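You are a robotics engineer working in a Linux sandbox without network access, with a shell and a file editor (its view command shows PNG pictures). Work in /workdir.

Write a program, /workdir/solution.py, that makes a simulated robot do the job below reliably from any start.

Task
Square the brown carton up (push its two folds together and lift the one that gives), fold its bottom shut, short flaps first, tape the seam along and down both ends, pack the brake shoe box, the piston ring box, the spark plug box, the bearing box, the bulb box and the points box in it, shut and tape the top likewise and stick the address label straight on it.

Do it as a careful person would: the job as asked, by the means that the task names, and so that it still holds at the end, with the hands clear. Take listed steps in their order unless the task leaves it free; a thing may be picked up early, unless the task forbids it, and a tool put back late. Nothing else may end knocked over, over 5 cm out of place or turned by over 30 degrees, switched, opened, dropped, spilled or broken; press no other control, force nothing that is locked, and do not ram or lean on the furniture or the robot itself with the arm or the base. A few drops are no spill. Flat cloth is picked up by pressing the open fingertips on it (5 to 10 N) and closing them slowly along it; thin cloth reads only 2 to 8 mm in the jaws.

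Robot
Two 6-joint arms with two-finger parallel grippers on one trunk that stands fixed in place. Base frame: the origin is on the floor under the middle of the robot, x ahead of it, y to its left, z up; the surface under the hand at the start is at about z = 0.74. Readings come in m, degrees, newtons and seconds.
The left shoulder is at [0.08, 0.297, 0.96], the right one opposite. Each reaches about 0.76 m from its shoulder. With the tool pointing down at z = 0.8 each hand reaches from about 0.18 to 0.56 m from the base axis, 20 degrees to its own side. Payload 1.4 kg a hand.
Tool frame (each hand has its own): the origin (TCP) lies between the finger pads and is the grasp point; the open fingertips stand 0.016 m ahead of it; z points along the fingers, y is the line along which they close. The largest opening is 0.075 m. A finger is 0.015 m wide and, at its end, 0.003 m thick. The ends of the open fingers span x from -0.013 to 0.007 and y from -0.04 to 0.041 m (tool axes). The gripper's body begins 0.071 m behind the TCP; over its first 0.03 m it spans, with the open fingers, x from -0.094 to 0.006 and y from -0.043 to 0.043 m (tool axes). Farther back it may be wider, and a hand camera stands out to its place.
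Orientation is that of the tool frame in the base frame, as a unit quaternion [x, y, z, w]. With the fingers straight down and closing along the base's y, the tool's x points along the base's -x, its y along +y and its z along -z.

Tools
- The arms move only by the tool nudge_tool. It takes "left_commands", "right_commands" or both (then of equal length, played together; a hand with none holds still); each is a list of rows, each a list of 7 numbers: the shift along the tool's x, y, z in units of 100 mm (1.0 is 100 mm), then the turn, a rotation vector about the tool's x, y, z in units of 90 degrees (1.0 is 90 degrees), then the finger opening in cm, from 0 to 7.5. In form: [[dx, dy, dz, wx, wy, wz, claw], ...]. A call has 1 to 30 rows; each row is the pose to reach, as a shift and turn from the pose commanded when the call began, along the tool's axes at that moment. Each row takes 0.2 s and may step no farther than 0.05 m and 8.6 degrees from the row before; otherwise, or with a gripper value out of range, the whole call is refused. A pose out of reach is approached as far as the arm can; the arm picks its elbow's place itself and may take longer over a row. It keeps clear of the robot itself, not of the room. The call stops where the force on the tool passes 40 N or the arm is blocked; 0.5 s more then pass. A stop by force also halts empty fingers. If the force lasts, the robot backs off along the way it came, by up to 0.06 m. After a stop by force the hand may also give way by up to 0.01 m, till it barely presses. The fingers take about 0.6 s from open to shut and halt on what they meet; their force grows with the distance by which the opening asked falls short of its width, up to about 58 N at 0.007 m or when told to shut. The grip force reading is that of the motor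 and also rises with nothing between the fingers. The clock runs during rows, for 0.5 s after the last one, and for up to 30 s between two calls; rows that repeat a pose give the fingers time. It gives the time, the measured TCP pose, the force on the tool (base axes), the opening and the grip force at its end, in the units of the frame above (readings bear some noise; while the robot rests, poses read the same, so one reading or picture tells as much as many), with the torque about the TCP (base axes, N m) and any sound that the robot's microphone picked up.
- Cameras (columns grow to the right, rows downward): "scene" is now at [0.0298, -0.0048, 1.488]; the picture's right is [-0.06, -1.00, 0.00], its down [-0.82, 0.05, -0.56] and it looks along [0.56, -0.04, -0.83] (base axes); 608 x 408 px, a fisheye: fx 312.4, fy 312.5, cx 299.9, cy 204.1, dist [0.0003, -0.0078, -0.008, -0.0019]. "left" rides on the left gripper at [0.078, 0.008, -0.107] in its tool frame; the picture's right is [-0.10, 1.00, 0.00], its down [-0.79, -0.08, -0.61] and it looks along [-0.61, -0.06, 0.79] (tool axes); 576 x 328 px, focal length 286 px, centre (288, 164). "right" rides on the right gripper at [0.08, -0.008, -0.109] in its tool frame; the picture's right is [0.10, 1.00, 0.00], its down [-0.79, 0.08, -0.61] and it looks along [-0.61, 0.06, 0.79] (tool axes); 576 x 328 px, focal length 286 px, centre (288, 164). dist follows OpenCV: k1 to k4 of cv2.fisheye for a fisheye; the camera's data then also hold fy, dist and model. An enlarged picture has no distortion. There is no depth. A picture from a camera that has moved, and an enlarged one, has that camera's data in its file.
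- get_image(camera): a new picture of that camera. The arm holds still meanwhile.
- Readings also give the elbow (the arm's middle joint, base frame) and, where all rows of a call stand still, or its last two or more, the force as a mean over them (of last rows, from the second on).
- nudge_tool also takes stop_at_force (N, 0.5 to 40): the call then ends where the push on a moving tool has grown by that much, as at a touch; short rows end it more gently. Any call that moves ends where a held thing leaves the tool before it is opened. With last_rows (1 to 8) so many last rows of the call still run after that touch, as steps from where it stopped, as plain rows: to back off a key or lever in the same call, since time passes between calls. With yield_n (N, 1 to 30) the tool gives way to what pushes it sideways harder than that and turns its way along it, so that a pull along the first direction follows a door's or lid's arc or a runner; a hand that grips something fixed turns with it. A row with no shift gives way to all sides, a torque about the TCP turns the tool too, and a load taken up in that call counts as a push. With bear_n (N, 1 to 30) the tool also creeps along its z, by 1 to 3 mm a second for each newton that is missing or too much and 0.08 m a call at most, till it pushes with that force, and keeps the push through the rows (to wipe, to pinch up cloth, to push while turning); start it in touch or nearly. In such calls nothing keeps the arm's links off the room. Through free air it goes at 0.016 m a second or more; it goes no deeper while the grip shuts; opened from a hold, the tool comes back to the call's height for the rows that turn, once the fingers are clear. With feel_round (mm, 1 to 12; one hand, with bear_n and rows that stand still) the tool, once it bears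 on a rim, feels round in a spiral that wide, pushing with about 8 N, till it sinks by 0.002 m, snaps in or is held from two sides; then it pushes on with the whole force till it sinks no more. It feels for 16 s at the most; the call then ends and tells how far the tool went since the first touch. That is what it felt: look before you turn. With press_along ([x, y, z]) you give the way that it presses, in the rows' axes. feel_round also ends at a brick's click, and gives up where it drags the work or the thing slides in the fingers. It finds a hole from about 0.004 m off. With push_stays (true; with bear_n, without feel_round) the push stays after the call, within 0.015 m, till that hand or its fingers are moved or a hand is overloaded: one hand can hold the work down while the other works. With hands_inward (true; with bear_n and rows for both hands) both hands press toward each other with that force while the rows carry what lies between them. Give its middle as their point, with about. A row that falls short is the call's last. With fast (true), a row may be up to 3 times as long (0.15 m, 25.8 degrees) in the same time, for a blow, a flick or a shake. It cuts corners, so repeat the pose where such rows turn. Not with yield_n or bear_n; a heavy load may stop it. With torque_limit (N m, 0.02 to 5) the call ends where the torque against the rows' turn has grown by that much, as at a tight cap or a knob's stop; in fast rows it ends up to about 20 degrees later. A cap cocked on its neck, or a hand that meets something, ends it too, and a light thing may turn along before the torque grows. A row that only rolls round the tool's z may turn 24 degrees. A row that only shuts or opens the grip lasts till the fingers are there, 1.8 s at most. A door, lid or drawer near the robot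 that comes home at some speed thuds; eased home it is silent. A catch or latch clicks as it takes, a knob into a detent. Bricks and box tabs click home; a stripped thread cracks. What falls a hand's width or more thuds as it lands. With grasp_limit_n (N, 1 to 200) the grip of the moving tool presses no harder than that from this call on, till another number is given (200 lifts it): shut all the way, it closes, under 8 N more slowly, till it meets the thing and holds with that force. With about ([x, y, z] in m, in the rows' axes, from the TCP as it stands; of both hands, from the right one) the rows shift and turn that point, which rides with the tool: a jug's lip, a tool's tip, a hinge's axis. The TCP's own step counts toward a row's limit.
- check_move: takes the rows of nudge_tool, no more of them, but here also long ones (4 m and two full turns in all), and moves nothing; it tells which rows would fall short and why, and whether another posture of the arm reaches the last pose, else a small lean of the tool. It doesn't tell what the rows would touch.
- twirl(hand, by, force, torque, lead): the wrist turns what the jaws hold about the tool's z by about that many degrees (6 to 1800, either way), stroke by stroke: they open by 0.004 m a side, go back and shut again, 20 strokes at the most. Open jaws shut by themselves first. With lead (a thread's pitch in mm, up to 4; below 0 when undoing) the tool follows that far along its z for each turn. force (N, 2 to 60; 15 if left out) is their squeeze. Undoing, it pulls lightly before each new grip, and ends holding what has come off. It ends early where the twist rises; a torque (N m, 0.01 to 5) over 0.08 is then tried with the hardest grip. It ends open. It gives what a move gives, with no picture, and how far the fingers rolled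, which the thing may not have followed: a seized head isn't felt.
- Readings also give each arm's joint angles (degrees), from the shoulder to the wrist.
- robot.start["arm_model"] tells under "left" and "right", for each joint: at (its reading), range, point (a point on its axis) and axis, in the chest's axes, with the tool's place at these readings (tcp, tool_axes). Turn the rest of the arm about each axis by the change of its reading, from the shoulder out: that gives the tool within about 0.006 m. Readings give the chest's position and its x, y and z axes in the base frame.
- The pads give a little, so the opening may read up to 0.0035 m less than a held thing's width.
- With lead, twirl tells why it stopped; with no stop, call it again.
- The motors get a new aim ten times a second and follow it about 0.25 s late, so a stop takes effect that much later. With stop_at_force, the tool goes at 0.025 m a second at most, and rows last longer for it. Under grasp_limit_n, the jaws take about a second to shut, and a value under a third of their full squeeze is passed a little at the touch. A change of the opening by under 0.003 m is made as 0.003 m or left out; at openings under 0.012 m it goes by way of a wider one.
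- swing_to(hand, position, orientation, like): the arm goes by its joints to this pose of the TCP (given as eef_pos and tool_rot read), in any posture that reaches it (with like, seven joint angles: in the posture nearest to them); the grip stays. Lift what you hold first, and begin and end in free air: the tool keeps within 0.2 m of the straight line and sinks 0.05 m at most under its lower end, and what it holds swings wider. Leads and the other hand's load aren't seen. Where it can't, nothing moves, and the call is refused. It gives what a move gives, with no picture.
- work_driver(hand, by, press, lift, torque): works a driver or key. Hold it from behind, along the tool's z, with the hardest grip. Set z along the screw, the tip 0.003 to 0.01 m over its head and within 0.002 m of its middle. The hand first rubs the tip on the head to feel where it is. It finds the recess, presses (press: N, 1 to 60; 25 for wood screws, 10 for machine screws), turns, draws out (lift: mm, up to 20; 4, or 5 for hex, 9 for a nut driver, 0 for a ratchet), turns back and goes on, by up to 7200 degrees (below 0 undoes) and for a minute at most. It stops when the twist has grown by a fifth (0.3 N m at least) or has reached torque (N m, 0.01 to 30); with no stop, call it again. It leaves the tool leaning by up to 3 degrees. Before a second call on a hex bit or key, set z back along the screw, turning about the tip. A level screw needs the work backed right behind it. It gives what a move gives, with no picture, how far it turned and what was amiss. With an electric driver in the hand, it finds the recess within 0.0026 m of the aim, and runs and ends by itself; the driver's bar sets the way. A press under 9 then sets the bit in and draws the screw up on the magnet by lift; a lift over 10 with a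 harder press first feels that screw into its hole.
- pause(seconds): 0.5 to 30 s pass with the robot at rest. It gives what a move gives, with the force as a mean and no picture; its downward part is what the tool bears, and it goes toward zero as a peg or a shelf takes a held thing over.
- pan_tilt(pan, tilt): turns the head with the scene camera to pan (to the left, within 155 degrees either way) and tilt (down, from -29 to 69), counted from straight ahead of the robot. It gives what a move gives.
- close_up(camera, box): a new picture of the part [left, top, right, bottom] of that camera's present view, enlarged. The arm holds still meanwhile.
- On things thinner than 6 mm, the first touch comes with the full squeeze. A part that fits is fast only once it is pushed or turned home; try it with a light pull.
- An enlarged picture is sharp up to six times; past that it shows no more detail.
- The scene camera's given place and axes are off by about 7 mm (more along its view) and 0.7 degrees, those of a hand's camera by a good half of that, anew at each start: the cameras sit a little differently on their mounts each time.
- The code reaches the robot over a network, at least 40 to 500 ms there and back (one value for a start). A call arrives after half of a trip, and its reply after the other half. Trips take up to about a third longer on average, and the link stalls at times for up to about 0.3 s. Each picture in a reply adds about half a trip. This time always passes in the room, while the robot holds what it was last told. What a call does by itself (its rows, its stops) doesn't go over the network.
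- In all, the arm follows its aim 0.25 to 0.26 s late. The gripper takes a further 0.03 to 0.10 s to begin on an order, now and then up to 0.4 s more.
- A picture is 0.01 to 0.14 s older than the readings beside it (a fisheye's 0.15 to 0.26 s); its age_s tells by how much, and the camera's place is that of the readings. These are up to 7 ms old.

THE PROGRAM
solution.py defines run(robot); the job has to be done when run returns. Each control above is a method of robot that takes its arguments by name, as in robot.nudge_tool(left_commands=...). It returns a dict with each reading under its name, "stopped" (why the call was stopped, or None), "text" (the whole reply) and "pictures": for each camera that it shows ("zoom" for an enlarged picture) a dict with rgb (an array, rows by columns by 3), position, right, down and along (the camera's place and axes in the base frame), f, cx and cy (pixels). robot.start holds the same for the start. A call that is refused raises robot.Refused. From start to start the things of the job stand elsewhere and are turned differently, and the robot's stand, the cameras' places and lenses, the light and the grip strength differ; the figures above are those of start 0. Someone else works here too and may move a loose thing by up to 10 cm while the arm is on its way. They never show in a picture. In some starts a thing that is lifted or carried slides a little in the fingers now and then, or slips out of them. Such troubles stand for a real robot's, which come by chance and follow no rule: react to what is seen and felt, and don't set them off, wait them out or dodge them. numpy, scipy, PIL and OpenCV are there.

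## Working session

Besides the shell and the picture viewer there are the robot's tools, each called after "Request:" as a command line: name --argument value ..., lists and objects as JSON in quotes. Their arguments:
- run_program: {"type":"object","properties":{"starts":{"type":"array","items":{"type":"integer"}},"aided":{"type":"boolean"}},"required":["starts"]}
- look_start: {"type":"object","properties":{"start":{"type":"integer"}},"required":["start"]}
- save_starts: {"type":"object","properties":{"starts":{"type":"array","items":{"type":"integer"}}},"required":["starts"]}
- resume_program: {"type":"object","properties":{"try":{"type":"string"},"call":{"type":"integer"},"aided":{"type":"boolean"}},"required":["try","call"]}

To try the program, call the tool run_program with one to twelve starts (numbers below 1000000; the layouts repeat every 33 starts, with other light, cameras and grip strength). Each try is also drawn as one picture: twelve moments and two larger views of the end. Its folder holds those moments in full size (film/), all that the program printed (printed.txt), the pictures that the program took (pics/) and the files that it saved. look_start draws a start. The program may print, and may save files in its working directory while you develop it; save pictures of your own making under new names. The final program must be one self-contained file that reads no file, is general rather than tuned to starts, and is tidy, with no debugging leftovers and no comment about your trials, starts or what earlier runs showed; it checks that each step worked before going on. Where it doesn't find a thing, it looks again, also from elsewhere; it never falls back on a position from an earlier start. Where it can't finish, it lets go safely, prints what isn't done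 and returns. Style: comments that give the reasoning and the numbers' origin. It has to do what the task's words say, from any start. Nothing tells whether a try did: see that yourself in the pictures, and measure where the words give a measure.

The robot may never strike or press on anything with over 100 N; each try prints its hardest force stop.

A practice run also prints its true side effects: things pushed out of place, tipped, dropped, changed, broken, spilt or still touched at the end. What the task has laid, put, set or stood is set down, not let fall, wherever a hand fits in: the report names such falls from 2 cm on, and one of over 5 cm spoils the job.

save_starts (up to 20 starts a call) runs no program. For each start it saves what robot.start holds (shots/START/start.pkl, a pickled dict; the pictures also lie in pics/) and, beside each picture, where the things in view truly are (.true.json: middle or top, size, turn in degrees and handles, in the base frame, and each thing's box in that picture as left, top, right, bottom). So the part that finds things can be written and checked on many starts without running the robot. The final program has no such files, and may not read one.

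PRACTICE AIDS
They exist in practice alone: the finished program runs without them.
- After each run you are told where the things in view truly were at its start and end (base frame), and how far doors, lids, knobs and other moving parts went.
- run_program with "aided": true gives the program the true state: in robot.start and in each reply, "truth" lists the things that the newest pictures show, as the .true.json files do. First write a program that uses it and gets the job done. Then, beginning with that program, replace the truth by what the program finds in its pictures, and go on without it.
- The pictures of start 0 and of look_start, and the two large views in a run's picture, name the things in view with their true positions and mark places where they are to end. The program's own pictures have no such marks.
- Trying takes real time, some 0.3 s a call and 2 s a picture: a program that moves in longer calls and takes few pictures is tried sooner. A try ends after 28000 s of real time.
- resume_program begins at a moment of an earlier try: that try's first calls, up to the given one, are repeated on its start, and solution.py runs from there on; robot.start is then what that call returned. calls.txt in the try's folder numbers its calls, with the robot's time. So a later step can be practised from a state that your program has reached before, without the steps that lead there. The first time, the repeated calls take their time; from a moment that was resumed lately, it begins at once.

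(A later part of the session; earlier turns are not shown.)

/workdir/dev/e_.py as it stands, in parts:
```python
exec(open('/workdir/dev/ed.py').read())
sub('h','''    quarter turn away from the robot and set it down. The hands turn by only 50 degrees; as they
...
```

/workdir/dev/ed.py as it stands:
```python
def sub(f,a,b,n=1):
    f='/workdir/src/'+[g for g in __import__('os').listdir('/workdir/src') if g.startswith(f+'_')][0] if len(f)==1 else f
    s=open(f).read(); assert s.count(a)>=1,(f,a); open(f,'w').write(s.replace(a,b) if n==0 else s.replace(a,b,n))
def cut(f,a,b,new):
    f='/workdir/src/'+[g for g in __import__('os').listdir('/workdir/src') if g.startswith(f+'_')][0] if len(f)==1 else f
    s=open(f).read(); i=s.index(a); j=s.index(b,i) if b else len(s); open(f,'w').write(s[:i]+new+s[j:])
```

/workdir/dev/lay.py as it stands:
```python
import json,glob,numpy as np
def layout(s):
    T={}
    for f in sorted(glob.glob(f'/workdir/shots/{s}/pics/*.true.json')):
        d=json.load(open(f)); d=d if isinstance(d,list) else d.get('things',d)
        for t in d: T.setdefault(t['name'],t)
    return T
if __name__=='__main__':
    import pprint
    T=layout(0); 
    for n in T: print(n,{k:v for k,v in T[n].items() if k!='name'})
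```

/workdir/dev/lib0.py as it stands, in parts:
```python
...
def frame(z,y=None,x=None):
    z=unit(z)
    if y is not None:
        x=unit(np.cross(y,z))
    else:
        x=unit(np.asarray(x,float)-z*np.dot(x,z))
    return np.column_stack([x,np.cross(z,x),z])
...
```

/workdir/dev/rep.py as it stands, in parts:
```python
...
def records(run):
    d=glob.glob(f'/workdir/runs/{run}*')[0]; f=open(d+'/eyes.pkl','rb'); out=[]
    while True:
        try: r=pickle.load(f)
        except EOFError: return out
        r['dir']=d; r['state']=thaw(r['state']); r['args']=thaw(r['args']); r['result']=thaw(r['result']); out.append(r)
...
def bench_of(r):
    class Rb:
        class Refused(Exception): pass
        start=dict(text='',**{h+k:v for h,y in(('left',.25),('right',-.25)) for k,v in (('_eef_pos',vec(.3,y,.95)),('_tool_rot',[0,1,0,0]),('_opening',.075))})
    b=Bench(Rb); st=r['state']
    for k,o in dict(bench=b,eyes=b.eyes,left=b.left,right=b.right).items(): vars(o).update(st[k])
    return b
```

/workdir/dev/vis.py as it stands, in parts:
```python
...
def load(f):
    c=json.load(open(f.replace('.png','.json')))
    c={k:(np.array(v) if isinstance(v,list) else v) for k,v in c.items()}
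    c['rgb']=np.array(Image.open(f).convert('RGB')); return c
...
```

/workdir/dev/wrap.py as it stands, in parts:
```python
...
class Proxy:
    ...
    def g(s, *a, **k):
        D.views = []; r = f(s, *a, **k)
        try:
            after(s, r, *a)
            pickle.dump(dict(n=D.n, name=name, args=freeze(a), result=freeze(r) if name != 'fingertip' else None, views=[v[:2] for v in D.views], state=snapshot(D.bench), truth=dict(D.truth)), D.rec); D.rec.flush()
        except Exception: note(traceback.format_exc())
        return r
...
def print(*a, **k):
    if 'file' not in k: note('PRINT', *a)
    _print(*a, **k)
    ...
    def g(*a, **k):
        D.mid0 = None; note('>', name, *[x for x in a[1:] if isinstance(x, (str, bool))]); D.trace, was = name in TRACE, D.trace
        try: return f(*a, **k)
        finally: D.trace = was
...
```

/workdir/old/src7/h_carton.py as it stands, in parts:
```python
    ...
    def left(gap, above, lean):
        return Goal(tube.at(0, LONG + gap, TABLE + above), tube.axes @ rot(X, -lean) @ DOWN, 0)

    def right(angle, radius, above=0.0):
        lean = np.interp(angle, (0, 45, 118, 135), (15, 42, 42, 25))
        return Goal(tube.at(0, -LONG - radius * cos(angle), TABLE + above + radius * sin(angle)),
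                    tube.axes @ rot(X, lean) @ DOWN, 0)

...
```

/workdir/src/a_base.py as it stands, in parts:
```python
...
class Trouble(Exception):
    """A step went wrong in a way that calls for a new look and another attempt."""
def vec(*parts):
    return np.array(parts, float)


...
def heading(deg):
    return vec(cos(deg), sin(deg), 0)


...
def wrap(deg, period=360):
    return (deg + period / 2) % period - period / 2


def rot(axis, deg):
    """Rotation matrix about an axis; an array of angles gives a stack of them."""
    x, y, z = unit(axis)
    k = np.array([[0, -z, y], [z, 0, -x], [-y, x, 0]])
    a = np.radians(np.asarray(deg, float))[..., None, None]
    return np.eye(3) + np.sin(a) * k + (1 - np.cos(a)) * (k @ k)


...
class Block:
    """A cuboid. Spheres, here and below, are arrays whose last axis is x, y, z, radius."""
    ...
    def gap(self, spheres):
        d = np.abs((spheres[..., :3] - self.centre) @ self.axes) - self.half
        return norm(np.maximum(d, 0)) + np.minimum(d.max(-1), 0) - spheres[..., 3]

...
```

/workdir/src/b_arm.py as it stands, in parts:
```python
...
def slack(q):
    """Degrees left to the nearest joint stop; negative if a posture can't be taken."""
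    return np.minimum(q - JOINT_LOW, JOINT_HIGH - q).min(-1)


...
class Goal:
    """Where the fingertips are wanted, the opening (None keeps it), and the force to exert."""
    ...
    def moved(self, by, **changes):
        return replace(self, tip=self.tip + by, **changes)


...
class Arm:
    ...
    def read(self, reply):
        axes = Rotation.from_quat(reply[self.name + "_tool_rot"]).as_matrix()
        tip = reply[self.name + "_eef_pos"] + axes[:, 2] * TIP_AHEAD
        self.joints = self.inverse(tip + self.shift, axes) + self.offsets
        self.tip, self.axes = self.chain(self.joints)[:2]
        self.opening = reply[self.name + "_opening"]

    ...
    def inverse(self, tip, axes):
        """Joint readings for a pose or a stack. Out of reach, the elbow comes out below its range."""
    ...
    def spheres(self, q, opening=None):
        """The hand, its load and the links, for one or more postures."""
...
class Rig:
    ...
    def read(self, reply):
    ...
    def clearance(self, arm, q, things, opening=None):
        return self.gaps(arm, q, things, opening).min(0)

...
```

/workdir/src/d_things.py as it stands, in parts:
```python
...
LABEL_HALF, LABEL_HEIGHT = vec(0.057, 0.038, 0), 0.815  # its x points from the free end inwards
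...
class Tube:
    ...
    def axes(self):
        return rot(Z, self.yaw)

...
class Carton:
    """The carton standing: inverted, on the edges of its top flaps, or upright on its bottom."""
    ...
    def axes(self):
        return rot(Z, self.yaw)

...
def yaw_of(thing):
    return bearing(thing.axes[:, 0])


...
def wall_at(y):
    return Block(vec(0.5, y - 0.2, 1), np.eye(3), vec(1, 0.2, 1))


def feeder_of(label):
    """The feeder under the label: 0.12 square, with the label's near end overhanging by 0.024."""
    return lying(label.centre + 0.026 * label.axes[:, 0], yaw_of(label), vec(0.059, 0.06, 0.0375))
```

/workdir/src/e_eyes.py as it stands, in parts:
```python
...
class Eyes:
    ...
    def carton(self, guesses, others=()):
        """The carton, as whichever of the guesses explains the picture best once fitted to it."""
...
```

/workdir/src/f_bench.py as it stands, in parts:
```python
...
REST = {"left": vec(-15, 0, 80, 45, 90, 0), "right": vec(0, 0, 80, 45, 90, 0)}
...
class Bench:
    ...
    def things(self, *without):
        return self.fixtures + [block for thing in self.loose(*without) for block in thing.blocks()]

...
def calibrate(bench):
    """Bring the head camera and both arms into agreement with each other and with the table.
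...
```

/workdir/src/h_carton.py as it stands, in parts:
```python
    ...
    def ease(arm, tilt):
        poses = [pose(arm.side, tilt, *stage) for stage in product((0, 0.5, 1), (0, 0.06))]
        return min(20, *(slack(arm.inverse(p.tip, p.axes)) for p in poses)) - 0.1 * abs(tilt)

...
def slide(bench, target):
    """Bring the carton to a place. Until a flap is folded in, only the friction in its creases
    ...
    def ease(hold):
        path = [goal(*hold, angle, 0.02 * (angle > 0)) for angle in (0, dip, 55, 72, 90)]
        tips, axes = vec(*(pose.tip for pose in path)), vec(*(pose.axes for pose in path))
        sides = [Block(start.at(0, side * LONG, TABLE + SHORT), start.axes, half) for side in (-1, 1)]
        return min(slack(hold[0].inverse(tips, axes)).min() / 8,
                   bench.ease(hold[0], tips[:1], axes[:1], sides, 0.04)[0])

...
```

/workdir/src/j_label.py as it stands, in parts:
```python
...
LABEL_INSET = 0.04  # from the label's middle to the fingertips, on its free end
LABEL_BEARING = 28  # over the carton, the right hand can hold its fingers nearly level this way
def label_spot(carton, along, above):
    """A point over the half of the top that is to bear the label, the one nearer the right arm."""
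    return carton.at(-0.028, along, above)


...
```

```bash
cd /workdir; grep -a "^ *\(61[1-7]\|68[3-9]\) " runs/121_start46/log.txt | sed -E 's/ +/ /g; s/0\.([0-9]{2,3})/.\1/g; s/bbf.*//' | cut -c1-170; ls runs/121_start46 | grep -i "held"; python dev/ov.py 121_start46 'o61*held*' 'o30*held*' 2>&1 | tail -2; cat dev/ov.py | head -20
```

```text
611 1091.7 carton Carton [ .407 .027 64. -3.375 48.75 90. 86.25 90. ] T[.409 .028 .866] y65 t90 
613 1097.4 held gun True [59. -0. 3.] [-4. 9. 3.] 3 -9
615 1102.8 l [.354 .053 .997] e[ 0 0 -3] r1 o74.9 | T[.409 .028 .866] y65 t90 
616 1103.9 l [.354 .053 .997] e[ 0 0 -3] r1 o74.9 | T[.409 .028 .866] y65 t90 
617 1105.0 l [.354 .053 .999] e[ 0 0 -1] r1 o74.9 | T[.409 .028 .866] y65 t90 
683 1202.9 r [.192 .132 .906] e[-1 1 -1] r1 o21.8 | T[.415 .021 .866] y65 t90 
684 1206.3 l [.428 .14 .969] e[-2 0 -1] r1 o0.0 | T[.415 .021 .866] y65 t90 
685 1208.0 r [.217 .124 .989] e[ 0 5 12] r1 o21.8 | T[.415 .021 .866] y65 t90 
688 1219.0 r [ .304 -.449 .831] e[ 5 -12 37] r6 o21.8 | T[ .526 -.049 .866] y96 t90 
689 1220.0 r [ .303 -.445 .827] e[ 5 -8 33] r7 o21.8 | T[ .526 -.049 .866] y96 t90 
o303_held.jpg
o402_held.jpg
o504_held.jpg
o613_held.jpg
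"""ov.py run n1 n2..: overlays side by side"""
import cv2,numpy as np,glob,sys
import os; os.system("rm -f /workdir/v/m.png"); d=glob.glob('/workdir/runs/%s*'%sys.argv[1])[0]; ims=[]
for n in sys.argv[2:]:
    f=glob.glob(d+'/o%03d_*'%int(n)) if n.isdigit() else glob.glob(d+'/'+n)
    im=cv2.imread(f[0]); ims.append(cv2.resize(im,(int(int(os.environ.get("S",360))*im.shape[1]/im.shape[0]),int(os.environ.get("S",360)))))
rows=[np.hstack(ims[i:i+3]) for i in range(0,len(ims),3)]; W=max(r.shape[1] for r in rows)
cv2.imwrite('/workdir/v/m.png',np.vstack([np.pad(r,((0,0),(0,W-r.shape[1]),(0,0))) for r in rows]))
```

View /workdir/v/m.png

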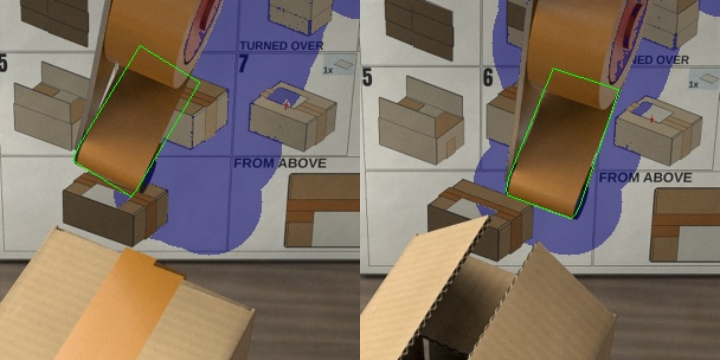

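```bash
cd /workdir; grep -a "^ *\(60[3-9]\|610\) " runs/121_start46/log.txt | sed -E 's/ +/ /g; s/0\.([0-9]{2,3})/.\1/g; s/\|.*//' | cut -c1-170; grep -ah "held gun" runs/1[12]*/log.txt | sed -E 's/.*held gun True//; s/ +/ /g' | tr '\n' ';' | cut -c1-2200
```

```text
603 1077.9 gun [ .32 -.288 .769] y-79 err [-6. -4. 0.] 0
603 1077.9 > take_gun True
605 1083.4 gun [ .321 -.291 .769] y-79 err [-5. -7. 0.] 0
606 1084.8 r [ .299 -.244 .792] e[3 2 4] r1 o60.5 
607 1085.8 r [ .297 -.246 .788] e[1 0 0] r1 o60.5 
608 1087.7 r [ .295 -.246 .749] e[-1 0 1] r1 o60.5 
609 1089.6 r [ .294 -.248 .747] e[-1 -1 -1] r0 o21.8 
610 1091.7 r [ .296 -.446 .848] e[-3 -9 5] r2 o21.8 
610 1091.7 > lay_tape
 [ 5. -0. -15.] [ 5. -11. -16.] -1 1; [ 3. -0. -16.] [ 6. -7. -16.] -1 1; [-3. -0. 11.] [-0. 10. 9.] -1 1; [-1. -0. 12.] [3. 4. 8.] 0 2; [32. -0. 8.] [11. -7. 7.] -2 -2; [33. 0. -1.] [13. -7. 3.] -1 -2; [ 5. -0. -6.] [ 6. -2. -3.] -0 1; [12. -0. -6.] [ 3. -0. -0.] 0 -1; [ 5. -0. -2.] [2. 3. 1.] 1 2; [ 7. -0. -3.] [ 2. 1. -1.] 1 1; [ 6. -0. -2.] [ 1. 2. -0.] 1 1; [ 15. -0. -19.] [ 6. -11. -16.] -1 -2; [ 5. -0. -17.] [ 5. -9. -18.] -1 0; [ 25. -0. -16.] [ 11. -14. -15.] -1 -4; [ 11. -0. -15.] [ 9. -13. -14.] -1 -1; [ 11. -0. -17.] [ 11. -15. -18.] -3 1; [ 13. -0. -20.] [ 11. -13. -19.] -2 0; [-9. -0. -8.] [ 2. 1. -1.] 2 1; [ 1. -0. -6.] [ 2. -2. -5.] 1 0; [ 1. -0. -6.] [ 4. -1. -6.] 1 1; [-6. 0. -4.] [ 0. 2. -1.] 1 1; [-6. 0. -5.] [ 1. 2. -1.] 1 1; [10. -0. -4.] [ 2. -2. -1.] 0 -4; [-1. 0. -1.] [ 2. -1. -2.] 0 1; [ -6. 0. -10.] [-1. -0. -6.] 1 2; [-9. -0. -9.] [-0. 1. -1.] 2 1; [-6. -0. -9.] [-1. 4. -1.] 2 2; [ 2. -0. -6.] [ 4. -3. -6.] 0 0; [ 4. 0. -9.] [ 3. 1. -7.] 1 0; [-11. 0. 0.] [-1. 7. 4.] 2 2; [-2. -0. -4.] [ 2. 2. -0.] 1 1; [2. 0. 3.] [-5. 8. 5.] 3 -2; [-14. -0. 2.] [-9. 9. 6.] 2 1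; [-12. 0. 3.] [-6. 8. 5.] 3 2; [59. -0. 3.] [-4. 9. 3.] 3 -9; [ 16. -0. -15.] [ 5. -1. -7.] 1 -2; [ 33. -0. -14.] [ 4. -3. -7.] 0 -7; [-1. 0. 1.] [2. 0. 0.] 0 1; [ 3. -0. -4.] [-0. -2. -3.] 0 -1; [-20. 0. 6.] [-7. 13. 12.] 6 2; [-18. 0. 8.] [-6. 15. 14.] 6 1; [ 5. -0. -12.] [ 6. -5. -10.] -0 1; [ 17. -0. -12.] [ 6. -4. -9.] -0 -3; [ 14. 0. -17.] [ 5. -5. -13.] -1 -1; [-6. -0. -6.] [-1. 2. 0.] 2 1; [-7. 0. -6.] [ 0. 2. -0.] 1 2; [ -8. 0. -13.] [-5. 6. -6.] 0 1; [-9. 0. -9.] [-1. 4. -3.] 1 2; [-10. 0. -12.] [-0. 3. -7.] 1 2;
```

```bash
cd /workdir; cat src/j_label.py; C=110 dev/m 121_start53 836 932 | grep -v " carton " | awk '{k=$1; if (k>=900 && k<=912) next; print}' | cut -c1-100
```

```text
# ------------------------------------------------------------------------------------------ label

LABEL_INSET = 0.04  # from the label's middle to the fingertips, on its free end
LABEL_BEARING = 28  # over the carton, the right hand can hold its fingers nearly level this way


def label_spot(carton, along, above):
    """A point over the half of the top that is to bear the label, the one nearer the right arm."""
    return carton.at(-0.028, along, above)


def label_grasp(bench):
    """Find the label. The jaws go above and below the end that overhangs the feeder, the fingers
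    dipping as little as may be and swung aside for reach: gives that grasp and its swing."""
    eyes = bench.eyes
    label = bench.label = eyes.seek("the label", eyes.label, bench.label.centre, LABEL_HEIGHT)
    bench.feeder = feeder_of(label)
    inwards = label.axes[:, 0]
    tip = label.centre - LABEL_INSET * inwards
    swings, dips = grid(range(-45, 11, 5), (30, 34, 38))
    axes = label.axes @ rot(Y, dips) @ rot(Z, swings) @ frame(X, Z)
    ease = np.min([bench.ease(bench.right, tip + by, axes, bench.things(bench.feeder), 0.03)
                   for by in (0, -0.035 * inwards, 0.12 * Z - 0.1 * inwards)], 0)
    best = np.argmax(np.minimum(ease, 2) - 0.02 * abs(swings) - 0.05 * dips)
    return Goal(tip, axes[best], 0.022), swings[best]


def take_label(bench):
    """Turn the carton to suit the grasp, pinch the label and draw it off its feeder."""
    rig, arm, eyes = bench.rig, bench.right, bench.eyes
    slide(bench, replace(bench.carton, centre=np.maximum(bench.spot, 0.43 * X),
                         yaw=90 + LABEL_BEARING - label_grasp(bench)[1]))
    grasp, label = label_grasp(bench)[0], bench.label
    inwards = label.axes[:, 0]
    bench.go({arm: grasp.moved(0.06 * Z - 0.035 * inwards, jaws=0.03)})
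    rig.move({arm: grasp.moved(-0.035 * inwards, jaws=0.03)}, step=0.015)
    rig.settle(arm)
    for back in (0, 0.005, 0.01):
        for _ in range(2):
            rig.move({arm: grasp.moved(-back * inwards)}, step=0.008, hold=1)
            arm.correct()
        rig.grip([arm], 20)
        if arm.opening < 0.003:  # or else the jaws have the feeder's lip as well
            break
        rig.release([arm], grasp.jaws)
    else:
        rig.move({arm: grasp.moved(-0.035 * inwards)}, step=0.008)
        raise Trouble("the label can't be taken without its feeder")
    arm.load = Load(LABEL, Block(0.03 * Z, grasp.axes.T @ label.axes, vec(0.055, 0.04, 0.03)))
    rig.move({arm: arm.aim.moved(0.12 * Z - 0.1 * inwards)}, step=0.008)
    bench.rest(arm)
    if (seen := eyes.label(label.centre, LABEL_HEIGHT)) and not shifted(label, seen, 0.04, 20):
        arm.load = None
        raise Trouble("the label has stayed on its feeder")


def on_label(carton, along, above, force=0):
    return Goal(label_spot(carton, along, above), tilted(-45, 45, -60), 0, -force * Z)


def lay_label(bench):
    """Lay the label on the top, its long side along the seam; the left hand pins it there."""
    rig, left, right, carton = bench.rig, bench.left, bench.right, bench.see_carton()
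    axes = rot(Z, carton.yaw - 90) @ right.load.thing.axes.T

    def lay(along, above):
        return Goal(label_spot(carton, along, above), axes)

    bench.approach({right: lay(0.025, 0.095)})
    # The free end droops and touches first; the hand comes down along the arc of the paper.
    rig.move({right: [lay(0.025, 0.07), lay(0.035, 0.05), lay(0.045, 0.025), lay(0.05, 0.01)]},
             step=0.008, hold=1)
    right.load = None
    try:
        bench.go({left: on_label(carton, -0.035, 0.05)})
        rig.move({left: [on_label(carton, -0.035, 0.003, force) for force in (0, 5)]},
                 step=0.01, hold=2)
    finally:
        bench.let_go(right, 0.01)
    rig.move({right: lay(0.085, 0.014)}, step=0.005)
    rig.move({right: lay(0.15, 0.05)}, step=0.012)
    bench.rest(right)
    rig.move({left: [on_label(carton, -0.035, above) for above in (0.003, 0.06)]}, step=0.01)
    bench.rest()


def stick_label(bench):
    """Take the label, lay it and press it on, going on from wherever an earlier go has left off."""
    rig, left, eyes = bench.rig, bench.left, bench.eyes
    if not bench.right.load and not eyes.label(bench.see_carton().centre, bench.carton.top + CARD):
        take_label(bench)
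    if bench.right.load:
        lay_label(bench)
    carton = bench.see_carton()
    label = eyes.seek("the label", eyes.label, carton.centre, carton.top + CARD)
    middle = (label.centre - carton.centre) @ carton.axes[:, 1]
    bench.approach({left: on_label(carton, middle, 0.05)})
    for along in middle + vec(0, 0.04, -0.04):  # spot by spot; wiping would drag the label along
        stages = ((0.02, 0), (0.003, 0), (0.003, 6))
        rig.move({left: [on_label(carton, along, *stage) for stage in stages]}, step=0.01, hold=2)
        rig.move({left: [on_label(carton, along, *stage) for stage in stages[1::-1]]}, step=0.01)
    rig.move({left: left.aim.moved(0.04 * Z)})
    bench.rest()
    label = eyes.seek("the label", eyes.label, carton.centre, carton.top + CARD)
    if abs(wrap(yaw_of(label) - carton.yaw, 90)) > 8:
        print("The label is not straight.")


836 > slide_stroke
838 l [.444 .171 .809] e[0 0 1] r [.392 -.125 .806] e[1 -2 -2] 
839 l [.444 .17 .809] e[0 -2 1] r [.391 -.124 .806] e[0 -1 -2] 
840 l [.444 .17 .807] e[-1 -2 -1] r [.39 -.124 .805] e[-1 0 -3] 
841 l [.443 .17 .807] e[-1 -1 -1] r [.388 -.122 .804] e[-3 1 -4] 
843 l [.512 .127 .812] e[1 0 4] F2 r [.346 -.066 .809] e[-2 1 1] F2 
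844 l [.52 .153 .806] e[-1 -2 -2] r [.341 -.093 .807] e[1 3 -1] 
847 label [.615 -.449 .815] y37 err [-10. 5. 0.] -1
848 ! stopped in row 17 (right hand): the arm was blocked; the commanded pose is now the measured on
848 PRINT stopped in row 17 (right hand): the arm was blocked; the commanded pose is now the measure
849 l [.494 .411 1.131] e[0 0 0] r [.578 -.426 .956] e[0 1 0] o29.9 
850 r [.564 -.425 .984] e[-1 10 -5] o29.9 
851 r [.557 -.424 .999] e[2 21 -24] o29.9 
852 r [.542 -.42 1.031] e[-2 35 -26] r3 o29.9 
853 ! stopped in row 4 (right hand): the arm was blocked (forearm on something outside); the command
853 r [.535 -.416 1.047] e[0 0 0] o29.9 
854 r [.529 -.416 1.067] e[5 10 -13] o29.9 
855 r [.516 -.414 1.092] e[4 22 -20] r3 o29.9 
860 ===== 13 sticking on the label real 1635
862 label None
862 > take_label
863 label [.615 -.449 .815] y37 err [-10. 5. 0.] -1
864 > slide_stroke
866 l [.52 .151 .811] e[2 2 3] r [.338 -.092 .808] e[0 0 0] 
867 l [.519 .15 .808] e[0 1 0] r [.338 -.092 .807] e[-1 0 -1] 
869 l [.54 .077 .803] e[-6 0 -5] F2 r [.317 -.013 .816] e[5 6 8] F2 
870 l [.567 .094 .809] e[0 -4 1] r [.288 -.045 .798] e[-3 -5 -10] 
872 > slide_stroke
874 l [.578 .075 .809] e[-1 1 1] r [.321 -.077 .809] e[1 1 1] 
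876 l [.56 .017 .81] e[4 -1 2] F2 r [.302 .038 .808] e[-2 -4 0] F2 
877 l [.585 .024 .809] e[0 -4 1] r [.277 .034 .803] e[2 1 -5] 
880 label [.616 -.449 .815] y38 err [-9. 5. 0.] 0
882 r [.558 -.497 .821] e[1 -1 6] o29.9 
883 r [.558 -.495 .815] e[1 0 0] o29.9 
884 r [.582 -.474 .817] e[-3 -1 2] o22.0 
885 r [.585 -.474 .816] e[0 -1 1] o22.0 
886 r [.593 -.474 .83] e[9 -1 15] r4 
887 r [.509 -.516 .915] e[3 19 -20] r3 
889 label None
889 > lay_label
892 r [.447 .053 .937] e[1 -1 -1] r34 
894 r [.463 .066 .873] e[-6 4 20] r34 
896 l [.388 .039 .847] e[-1 4 1] F5 
897 r [.468 .064 .864] e[-1 3 11] r35 o10.3 
898 r [0.5 .078 .858] e[-3 5 1] r41 o10.1 
899 ! right hand out of reach, approached as far as the arm can: row 6 (row 6: the arm is stretched;
899 r [.544 .09 .881] e[0 0 0] o10.1 
899 PRINT a pose was out of reach; trying again
913 ===== 13 sticking on the label real 1766
915 label [.43 .08 .847] y-6 err [-4. -1. 2.] 0
917 label [.429 .08 .847] y-6 err [-5. -1. 2.] -0
919 l [.438 .052 .89] e[-1 1 -3] 
920 l [.437 .051 .89] e[-2 0 -3] 
921 l [.437 .051 .89] e[-2 0 -3] 
922 l [.437 .052 .89] e[-2 0 -3] 
924 l [.434 .053 .847] e[-4 1 1] F6 
925 l [.433 .053 .859] e[-5 1 -4] 
926 l [.47 .065 .846] e[-6 0 0] F6 
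927 l [.47 .063 .855] e[-7 -1 -8] 
928 l [.396 .043 .846] e[-4 4 0] F6 
929 l [.396 .041 .857] e[-5 3 -6] 
930 l [.397 .04 .901] e[-4 1 -2] 
932 label [.43 .08 .847] y-5 err [-4. -1. 2.] 1
932 PRINT The label is not straight.
932 ===== 14 putting the tape gun back real 1791
```

```bash
cd /workdir/dev; cat base.py | head -40; sed -n 1,200p dry.py | head -70
```

```text
import glob,pickle,sys,time,json,os
SRC=[f for f in sorted(glob.glob('/workdir/src/[a-w]_*.py'))]
exec(compile(''.join(open(f).read() for f in SRC),'SRC','exec'))
np.set_printoptions(precision=3,suppress=True,linewidth=200)
def loadpic(f):
    d=json.load(open(f[:-4]+'.json')); d={k:(np.array(v) if isinstance(v,list) else v) for k,v in d.items()}; d['rgb']=cv2.imread(f)[...,::-1].copy(); return d
def resample(pics,point,size,head):
    """what close_up would give, made from pictures taken from the same place"""
    al=unit(point-head['position']); r=unit(np.cross(head['down'],al)); dn=np.cross(al,r); f=304/np.tan(size/2/norm(point-head['position']))
    u,v=np.meshgrid(np.arange(608)+.5-304,np.arange(608)+.5-304); rays=u[...,None]*r+v[...,None]*dn+f*al; out=np.full((608,608,3),90,np.uint8)
    for p in sorted(pics,key=lambda p:p['f']):
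        x,y,z=(rays@p[k] for k in('right','down','along'))
        if p.get('model')=='fisheye':
            q=np.hypot(x,y); t=np.arctan2(q,z); k=p['dist']; t=t*(1+k[0]*t**2+k[1]*t**4+k[2]*t**6+k[3]*t**8); x,y=x*t/q,y*t/q
        else: x,y=x/z,y/z
        mx,my=(p['cx']-.5+p['f']*x).astype('f4'),(p['cy']-.5+p['f']*y).astype('f4'); H,W=p['rgb'].shape[:2]; ok=(mx>0)&(mx<W-1)&(my>0)&(my<H-1)
        out[ok]=cv2.remap(p['rgb'],mx,my,cv2.INTER_LINEAR)[ok]
    return dict(rgb=out,position=head['position'],right=r,down=dn,along=al,f=f,cx=304,cy=304)
class OffEyes(Eyes):
    def __init__(s,pics,head): s.pics,s.head=pics,head; s.mount,s.cast=np.zeros(6),np.zeros(2); s.views=[]
    def view(s,point,size,shrink=2):
        v=View(resample(s.pics,point,size,s.head),s.mount,s.cast,shrink); s.views.append(v); return v
def overlay(v,parts,size=None):
    im=cv2.resize(v.picture['rgb'],v.shape[::-1],interpolation=cv2.INTER_AREA)[...,::-1].copy()
    im[v.hidden]=im[v.hidden]//2+np.uint8([60,0,0]); cv2.drawContours(im,cv2.findContours(v.draw(parts),0,1)[0],-1,(0,255,0)); return im if size is None else cv2.resize(im,(size,size))
exec(open('base.py').read())
from lay import layout
import traceback
STIFFNESS=STIFFNESS*1e6
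def quat(R): return Rotation.from_matrix(R).as_quat()
class Robot:
    class Refused(Exception): pass
    def __init__(s):
        s.P={'left':(vec(.2994,.2535,.9553),DOWN,.075),'right':(vec(.272,-.022,.956),DOWN,.075)}; s.t=0; s.calls=0; s.pics=0; s.start=s.reply(); s.hook=None
    def reply(s):
        r=dict(stopped=None,text='heard: rip, snap' if getattr(s,'snap',0) else 'heard: rip',t=s.t)
        for h,(p,R,o) in s.P.items(): r[h+'_eef_pos']=p; r[h+'_tool_rot']=quat(R); r[h+'_opening']=o
        return r
    def pause(s,seconds): s.t+=seconds; return s.reply()
    def nudge_tool(s,left_commands=None,right_commands=None,**k):
        C={h:np.array(c) for h,c in(('left',left_commands),('right',right_commands)) if c}; P0=dict(s.P); s.calls+=1
        for i in range(len(next(iter(C.values())))):
            for h,c in C.items():
                p,R,_=P0[h]; n=(p+R@c[i,:3]*.1,R@turned(c[i,3:6]*90),c[i,6]/100)
                assert norm(n[0]-s.P[h][0])<.05 and norm(turn_between(n[1],s.P[h][1]))<8.6,(h,i,norm(n[0]-s.P[h][0]))
                s.P[h]=n[:2]+(max(n[2],W.get(h,0)),)
            s.t+=.2; s.hook(C)
        s.t+=.7; return s.reply()
W={}; LASTN=[0]
class FakeEyes:
    def __init__(s,rig): s.head={'position':vec(.03,0,1.488)}; s.edge,s.wall=EDGE,WALLY; s.card=lying((EDGE+.6,WALLY+.55),0,vec(.1,.2,.17))
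    def seek(s,what,f,*a): robot.pics+=1; return f(*a)
    def balance(s): return True
    def room(s): return True
    def carton(s,g,o=()): return g[0] if bench.carton else TUBE
    def gun(s,near): return bench.items.get(GUN,GUN0)
    def held_gun(s,a,h): return h
    def short_flaps_down(s,c): return np.ones(2,bool)
    def label(s,near,h,size=0):
        held=bench.right.load and bench.right.load.name==LABEL
        if held: s.taken=True
        taken=getattr(s,'taken',False)
        if h==LABEL_HEIGHT: return None if taken else LABEL0
        return Block(label_spot(bench.carton,0,0),rot(Z,bench.carton.yaw+90),LABEL_HALF) if taken and not held else None
    def boxes(s,names,c): return {n:BX[n] for n in names}
    def box(s,n,g,c): robot.pics+=1; return g
    def clutter(s,k): return [lying((EDGE+.22,WALLY+1.08+.1),0,vec(.18,.1,.025))]
    exposure=Eyes.exposure
    def fingertip(s,arm):
        NOTE.append('%.0f'%(s.exposure(arm,arm.joints)*1e3))
        robot.pics+=1
        class V:
            def remount(s,m): pass
            def project(s,t): return vec(0,0)
            def scale(s,t): return 1
        return V(),vec(0,0)
Eyes=FakeEyes
_lift,_lg,_sv,_cal,_pd,_tb,_tu=Bench.lift,Bench.let_go,Arm.solve,calibrate,Bench.put_down,take_box,turn_box
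def lift(b,arm,load,f): LASTN[0]=load.name; W[arm.name]=load.width-.002; _lift(b,arm,load,f)
def let_go(b,arm,o): W.pop(arm.name,0); _lg(b,arm,o)
def put_down(b,arm,t): NOTE.append('>%.2f,%.2f'%tuple(t.centre[:2])); _pd(b,arm,t)
Bench.lift,Bench.let_go,Bench.put_down=lift,let_go,put_down
def calibrate(b):
    if not os.environ.get('C'): return
    _cal(b)
    for a in b.arms: a.calibrate(np.zeros(6),np.zeros(3))
def take_box(b,arm,name,g): NOTE.append('%s:%s(%d,%d%s)'%(arm.name[0],name[:3],g.tilt,g.inset*1e3,',l%d,s%d'%(g.lean,g.skew) if g.lean or g.skew else '')); _tb(b,arm,name,g)
def turn_box(b,name):
    r=_tu(b,name); NOTE.append(('TURN ' if r else 'STUCK ')+name[:3]); return r
_tt=touch_table
_ho=hold_out
def hold_out(b,a,n):
    r=_ho(b,a,n); NOTE.append('H%.2f,%.2f,%.0f'%(*a.tip[:2],np.degrees(np.arccos(min(1,-a.axes[2,2])))) if r else 'H-'); return r
def touch_table(b,a,x):
    r=_tt(b,a,x)
```

```bash
cd /workdir/dev; cat lay.py | head -30; sed -n 70,130p dry.py | cut -c1-220
```

```text
import json,glob,numpy as np
def layout(s):
    T={}
    for f in sorted(glob.glob(f'/workdir/shots/{s}/pics/*.true.json')):
        d=json.load(open(f)); d=d if isinstance(d,list) else d.get('things',d)
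        for t in d: T.setdefault(t['name'],t)
    return T
if __name__=='__main__':
    import pprint
    T=layout(0); 
    for n in T: print(n,{k:v for k,v in T[n].items() if k!='name'})
    r=_tt(b,a,x)
    if not r: NOTE.append('notouch')
    return r
def solve(s,tip,axes):
    q=_sv(s,tip,axes); t,a=s.chain(q)[:2]; l=norm(turn_between(a,axes))
    if l>M.get('lean',(2,))[0]: M['lean']=(round(l),s.name,tip.round(2).tolist(),'miss %.0f'%(norm(t-tip)*1e3))
    return q
Arm.solve=solve
_roll=Seam.roll
def roll(s,along,above,lean=0,forward=0,down=0,**k):
    _roll(s,along,above,lean,forward,down,**k)
    if forward==1.6 and above>0.009: s.along+=0.006
    if down and along>0.12: s.above-=0.015
    if along>0.22: s.rig.heard.append('snap')
Seam.roll=roll
def hook(C):
    S={}
    for a in bench.arms:
        p,R,o=robot.P[a.name]; S[a]=a.spheres(a.inverse(p+R[:,2]*.016,R),round(o,3))
    G={'arms':apart(S[bench.left],S[bench.right]).min()}
    for a in bench.arms:
        if a.name in C:
            for n,t in [('wall',bench.fixtures[0])]+list(zip(('card','clutter'),bench.fixtures[1:]))+[('feeder',bench.feeder)]*bool(bench.feeder)+[(n[:3] if n!=GUN else 'gun',b) for n,t in bench.items.items() for b in t.
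                G[a.name[0]+n]=min(G.get(a.name[0]+n,9),t.gap(S[a]).min())
    for n,g in G.items():
        if g<M.get(n,.004 if n!='arms' else .01): M[n]=round(g,3)
STANDS=json.load(open('stands.json'))
quiet=os.environ.get('Q'); last=int(os.environ.get('N',99))
for st in map(int,sys.argv[1:]):
    T=layout(st); EDGE,WALLY=STANDS[str(st)]; t=T.get('brown carton')
    if t: TUBE=Tube(vec(*t['centre'][:2],0),t['yaw']+90,0)
    else: TUBE=Tube(vec(EDGE+.18,WALLY+.56,0),0,0)
    t=T.get('red tape gun',dict(centre=[EDGE+.212,WALLY+.225],yaw=5)); GUN0=Gun(vec(*t['centre'][:2],Gun.HEIGHT),rot(Z,t['yaw']))
    t=T.get('address label',dict(centre=[EDGE+.29,WALLY+.1,.815],yaw=-90)); LABEL0=Block(vec(*t['centre']),rot(Z,t['yaw']+90),LABEL_HALF)
    BX={n:lying(T[n]['centre'],T[n]['yaw'],BOXES[n][1]/2) for n in BOXES}
    robot=Robot(); robot.hook=hook; bench=Bench(robot); W.clear(); print('== start',st,EDGE,WALLY)
    for k,(what,step) in enumerate(STEPS[:last]):
        if os.environ.get('B') and k>1:
            if k!=9: continue
            bench.carton=packing_place(bench)
        M={}; NOTE=[]; t0=time.time()
        try: step(bench)
        except Trouble as e: print('  ',what,'TROUBLE',e,NOTE); break
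        if step in(make_room,pack): M={k:v for k,v in M.items() if k=='lean' or v<-.001}
        if step is not make_room: M={k:v for k,v in M.items() if not (step in(tape,return_gun) and k=='rgun' and v>-.006)}
        if not quiet or M or NOTE: print('  ',what,'t=%d calls=%d pics=%d cpu %.0f'%(robot.t,robot.calls,robot.pics,time.time()-t0) if not quiet else '',{k:(v if k=='lean' else float(v)) for k,v in M.items()},*NOTE)
```

```bash
cd /workdir/dev; cat > s_.py <<'E'
exec(open('rep.py').read())
from lay import layout
STANDS=json.load(open('stands.json'))
o=[]
for st in range(33):
    t=None
    for s in [st]+[n for n in range(1000,1020) if n%33==st]:
        T=layout(s); t=t or T.get('address label')
        if not t and 'label feeder' in T:
            f=T['label feeder']; t=dict(centre=vec(*f['centre'])-0.026*heading(f['yaw']+90),yaw=f['yaw'])
    E,W=STANDS[str(st)]
    o.append(f"{st}:"+(f"({t['centre'][0]:.2f},{t['centre'][1]:.2f},{t['yaw']+90:.0f},w{t['centre'][1]-W:.2f})" if t else '-'))
print(*o)
r=[r for r in records('121_start53') if r['n']==880][0]; b=bench_of(r); print(b.eyes.wall,STANDS['20'],b.right.offsets,b.right.shift)
label=r['result']; b.feeder=feeder_of(label); inwards=label.axes[:,0]; tip=label.centre-LABEL_INSET*inwards
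for dip in (30,38):
  for sw in (-60,-45,-30,-15,0,10):
    ax=label.axes@rot(Y,dip)@rot(Z,sw)@frame(X,Z)
    q=np.array([b.right.inverse(tip+by,ax) for by in (0,-0.035*inwards,0.12*Z-0.1*inwards)])
    print(dip,sw,q[0].round(),slack(q).round(),(b.rig.clearance(b.right,q,b.things(b.feeder),0.03)*1000).round())
E
python s_.py; grep -a "TRUE" ../runs/121_start53/log.txt | grep -a -i "wall\|panel" | grep -av carton
```

```text
0:(0.54,-0.44,-6,w0.10) 1:(0.59,-0.54,-9,w0.09) 2:(0.77,-0.43,13,w0.11) 3:- 4:(0.64,-0.33,0,w0.11) 5:(0.60,-0.50,-2,w0.09) 6:(0.54,-0.47,0,w0.11) 7:(0.65,-0.49,-5,w0.09) 8:- 9:(0.60,-0.38,7,w0.10) 10:(0.69,-0.38,0,w0.11) 11:(0.59,-0.42,0,w0.11) 12:(0.59,-0.44,-7,w0.09) 13:- 14:(0.46,-0.40,5,w0.08) 15:(0.56,-0.33,-17,w0.10) 16:(0.59,-0.42,0,w0.11) 17:(0.64,-0.38,0,w0.11) 18:(0.49,-0.47,0,w0.11) 19:(0.51,-0.45,-4,w0.08) 20:(0.62,-0.45,38,w0.08) 21:(0.59,-0.33,0,w0.11) 22:(0.62,-0.34,17,w0.09) 23:(0.53,-0.53,2,w0.10) 24:(0.50,-0.40,8,w0.08) 25:(0.59,-0.38,0,w0.11) 26:(0.47,-0.54,-8,w0.10) 27:(0.69,-0.43,-7,w0.10) 28:(0.56,-0.55,13,w0.09) 29:(0.60,-0.50,16,w0.09) 30:(0.53,-0.48,0,w0.10) 31:(0.66,-0.40,8,w0.08) 32:(0.57,-0.55,6,w0.09)
-0.5799999999999998 [0.193, -0.533] [ 0.516 -0.175  0.151 -2.568  0.96   0.   ] [-0.011 -0.001  0.002]
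30 -60 [-21.  50. 122. -65.  94.  65.] [21. 18. 40.] [ 44.  22. -18.]
30 -45 [-27.  47. 116. -50.  75.  62.] [36. 34. 51.] [ 20.  -2. -42.]
30 -30 [-31.  49. 105. -31.  58.  57.] [54. 50. 43.] [ -4. -25. -65.]
30 -15 [-34.  55.  87.  -6.  44.  47.] [40. 37. 32.] [ -44.  -69. -116.]
30 0 [-35.  68.  56.  31.  33.  32.] [29. 28. 17.] [ -86. -111. -157.]
30 10 [-35.  89. -10.  94.  29.  17.] [-34. -32. -63.] [ -84. -109.  -61.]
38 -60 [-20.  47. 121. -57.  97.  59.] [29. 26. 42.] [ 47.  25. -15.]
38 -45 [-25.  44. 115. -40.  79.  56.] [46. 44. 54.] [ 23.   1. -39.]
38 -30 [-30.  46. 102. -19.  63.  51.] [59. 56. 49.] [  0. -21. -62.]
38 -15 [-32.  53.  83.   6.  50.  42.] [46. 44. 39.] [ -36.  -61. -107.]
38 0 [-34.  69.  49.  43.  41.  29.] [25. 29. 10.] [ -77. -102. -148.]
38 10 [-34.  87. -21. 109.  37.  17.] [-45. -39. -69.] [-55. -87. -32.]
```

```bash
cd /workdir/dev; python - <<'E'
import json
S=json.load(open('stands.json')); S['20']=[0.193,-0.583]; json.dump(S,open('stands.json','w'))
exec(open('/workdir/dev/ed.py').read())
sub('j','''def label_grasp(bench):''','''def drawn_off(label):
    """How far the hand draws the label: up and back along it, but never much towards the wall."""
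    return 0.12 * Z - 0.1 * heading(min(yaw_of(label), 10))


def label_grasp(bench):''')
sub('j','range(-45, 11, 5)','range(-65, 11, 5)')
sub('j','''-0.035 * inwards, 0.12 * Z - 0.1 * inwards)], 0)''','''-0.035 * inwards, drawn_off(label))], 0)''')
sub('j','''    return Goal(tip, axes[best], 0.022)''','''    if ease[best] < 0:
        raise Trouble("the hand can't get at the label")
    return Goal(tip, axes[best], 0.022)''')
sub('j','arm.aim.moved(0.12 * Z - 0.1 * inwards)','arm.aim.moved(drawn_off(label))')
sub('j','''    slide(bench, replace(bench.carton, centre=np.maximum(bench.spot, 0.43 * X),
                         yaw=90 + LABEL_BEARING - label_grasp(bench)[1]))
''','''    yaw = 90 + LABEL_BEARING - label_grasp(bench)[1]
    bench.carton.yaw = yaw + wrap(bench.carton.yaw - yaw, 180)  # its two ends are alike
    slide(bench, replace(bench.carton, centre=np.maximum(bench.spot, 0.43 * X), yaw=yaw))
''')
E
cat > s_.py <<'E'
exec(open('rep.py').read())
from lay import layout
STANDS=json.load(open('stands.json'))
r=[r for r in records('121_start53') if r['n']==880][0]; b=bench_of(r); b.right.calibrate(np.zeros(6),np.zeros(3)); b.items={}
b.left.joints=REST['left']
def layslack(g,label,sw,br):
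    c=Carton(vec(.43,.03,0),90+br-sw,False); ax=rot(Z,c.yaw-90)@label.axes.T@g.axes
    return min(slack(b.right.inverse(label_spot(c,*p),ax)) for p in ((.025,.095),(.05,.01),(.15,.05)))
for st in range(33):
    t=None
    for s in [st]+[n for n in range(1000,1020) if n%33==st]:
        T=layout(s); t=t or T.get('address label')
        if not t and 'label feeder' in T:
            f=T['label feeder']; t=dict(centre=vec(*f['centre'])-0.026*heading(f['yaw']+90),yaw=f['yaw'])
    if st==13: t=dict(centre=[.526,-.499,.815],yaw=-74)
    if st==8: t=dict(centre=[.454,-.393,.815],yaw=-81)
    if not t: continue
    E,W=STANDS[str(st)]; b.fixtures=[wall_at(W)]
    label=b.label=Block(vec(*t['centre'][:2],.815),rot(Z,t['yaw']+90),LABEL_HALF); b.eyes.seek=lambda *a: label
    try: g,sw=label_grasp(b)
    except Trouble: print(st,'TROUBLE',end=' | '); continue
    inw=label.axes[:,0]; q=np.array([b.right.inverse(g.tip+by,g.axes) for by in (0,-.035*inw,drawn_off(label))])
    print(st,f"y{t['yaw']+90:.0f} sw{sw:.0f} sl{slack(q).min():.0f} cl{b.rig.clearance(b.right,q,b.things(b.feeder),.03).min()*1e3:.0f} w{b.fixtures[0].gap(b.right.spheres(q,.03)).min()*1e3:.0f} lay",*[f'{layslack(g,label,sw,br):.0f}' for br in (15,28,40)],end=' | ')
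E
python s_.py
```

```text
0 y-6 sw-5 sl19 cl18 w18 lay 1 5 10 | 1 y-9 sw0 sl41 cl14 w14 lay -3 5 8 | 2 y13 sw-35 sl38 cl19 w19 lay 6 9 20 | 4 y0 sw0 sl31 cl14 w14 lay -3 5 8 | 5 y-2 sw-15 sl34 cl17 w17 lay 8 6 13 | 6 y0 sw-5 sl31 cl21 w21 lay 1 5 10 | 7 y-5 sw-10 sl36 cl19 w19 lay 6 5 11 | 8 y9 sw-30 sl2 cl6 w6 lay 14 15 23 | 9 y7 sw-25 sl24 cl14 w14 lay 7 7 16 | 10 y0 sw0 sl34 cl14 w14 lay -3 5 8 | 11 y0 sw0 sl34 cl12 w12 lay -3 5 8 | 12 y-7 sw-5 sl27 cl13 w13 lay 1 5 10 | 13 y16 sw-50 sl19 cl18 w18 lay 11 17 28 | 14 y5 sw-25 sl4 cl8 w8 lay 15 14 22 | 15 y-17 sw0 sl15 cl34 w34 lay -3 5 8 | 16 y0 sw0 sl34 cl12 w12 lay -3 5 8 | 17 y0 sw0 sl35 cl14 w14 lay -3 5 8 | 18 y0 sw-5 sl26 cl17 w17 lay 1 5 10 | 19 y-4 sw-10 sl16 cl11 w11 lay 6 5 11 | 20 y38 sw-55 sl21 cl13 w13 lay 8 16 20 | 21 y0 sw0 sl23 cl14 w14 lay -3 5 8 | 22 y17 sw-50 sl22 cl19 w19 lay 7 14 24 | 23 y2 sw-10 sl38 cl14 w14 lay 6 5 11 | 24 y8 sw-35 sl12 cl12 w12 lay 13 15 24 | 25 y0 sw0 sl27 cl14 w14 lay -3 5 8 | 26 y-8 sw0 sl31 cl17 w17 lay -3 5 8 | 27 y-7 sw0 sl32 cl17 w17 lay -3 5 8 | 28 y13 sw-45 sl21 cl19 w19 lay 6 12 24 | 29 y16 sw-50 sl20 cl19 w19 lay 7 14 24 | 30 y0 sw-5 sl31 cl13 w13 lay 1 5 10 | 31 y8 sw-40 sl34 cl17 w17 lay 6 11 22 | 32 y6 sw-30 sl32 cl15 w15 lay 6 8 18 | 
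```

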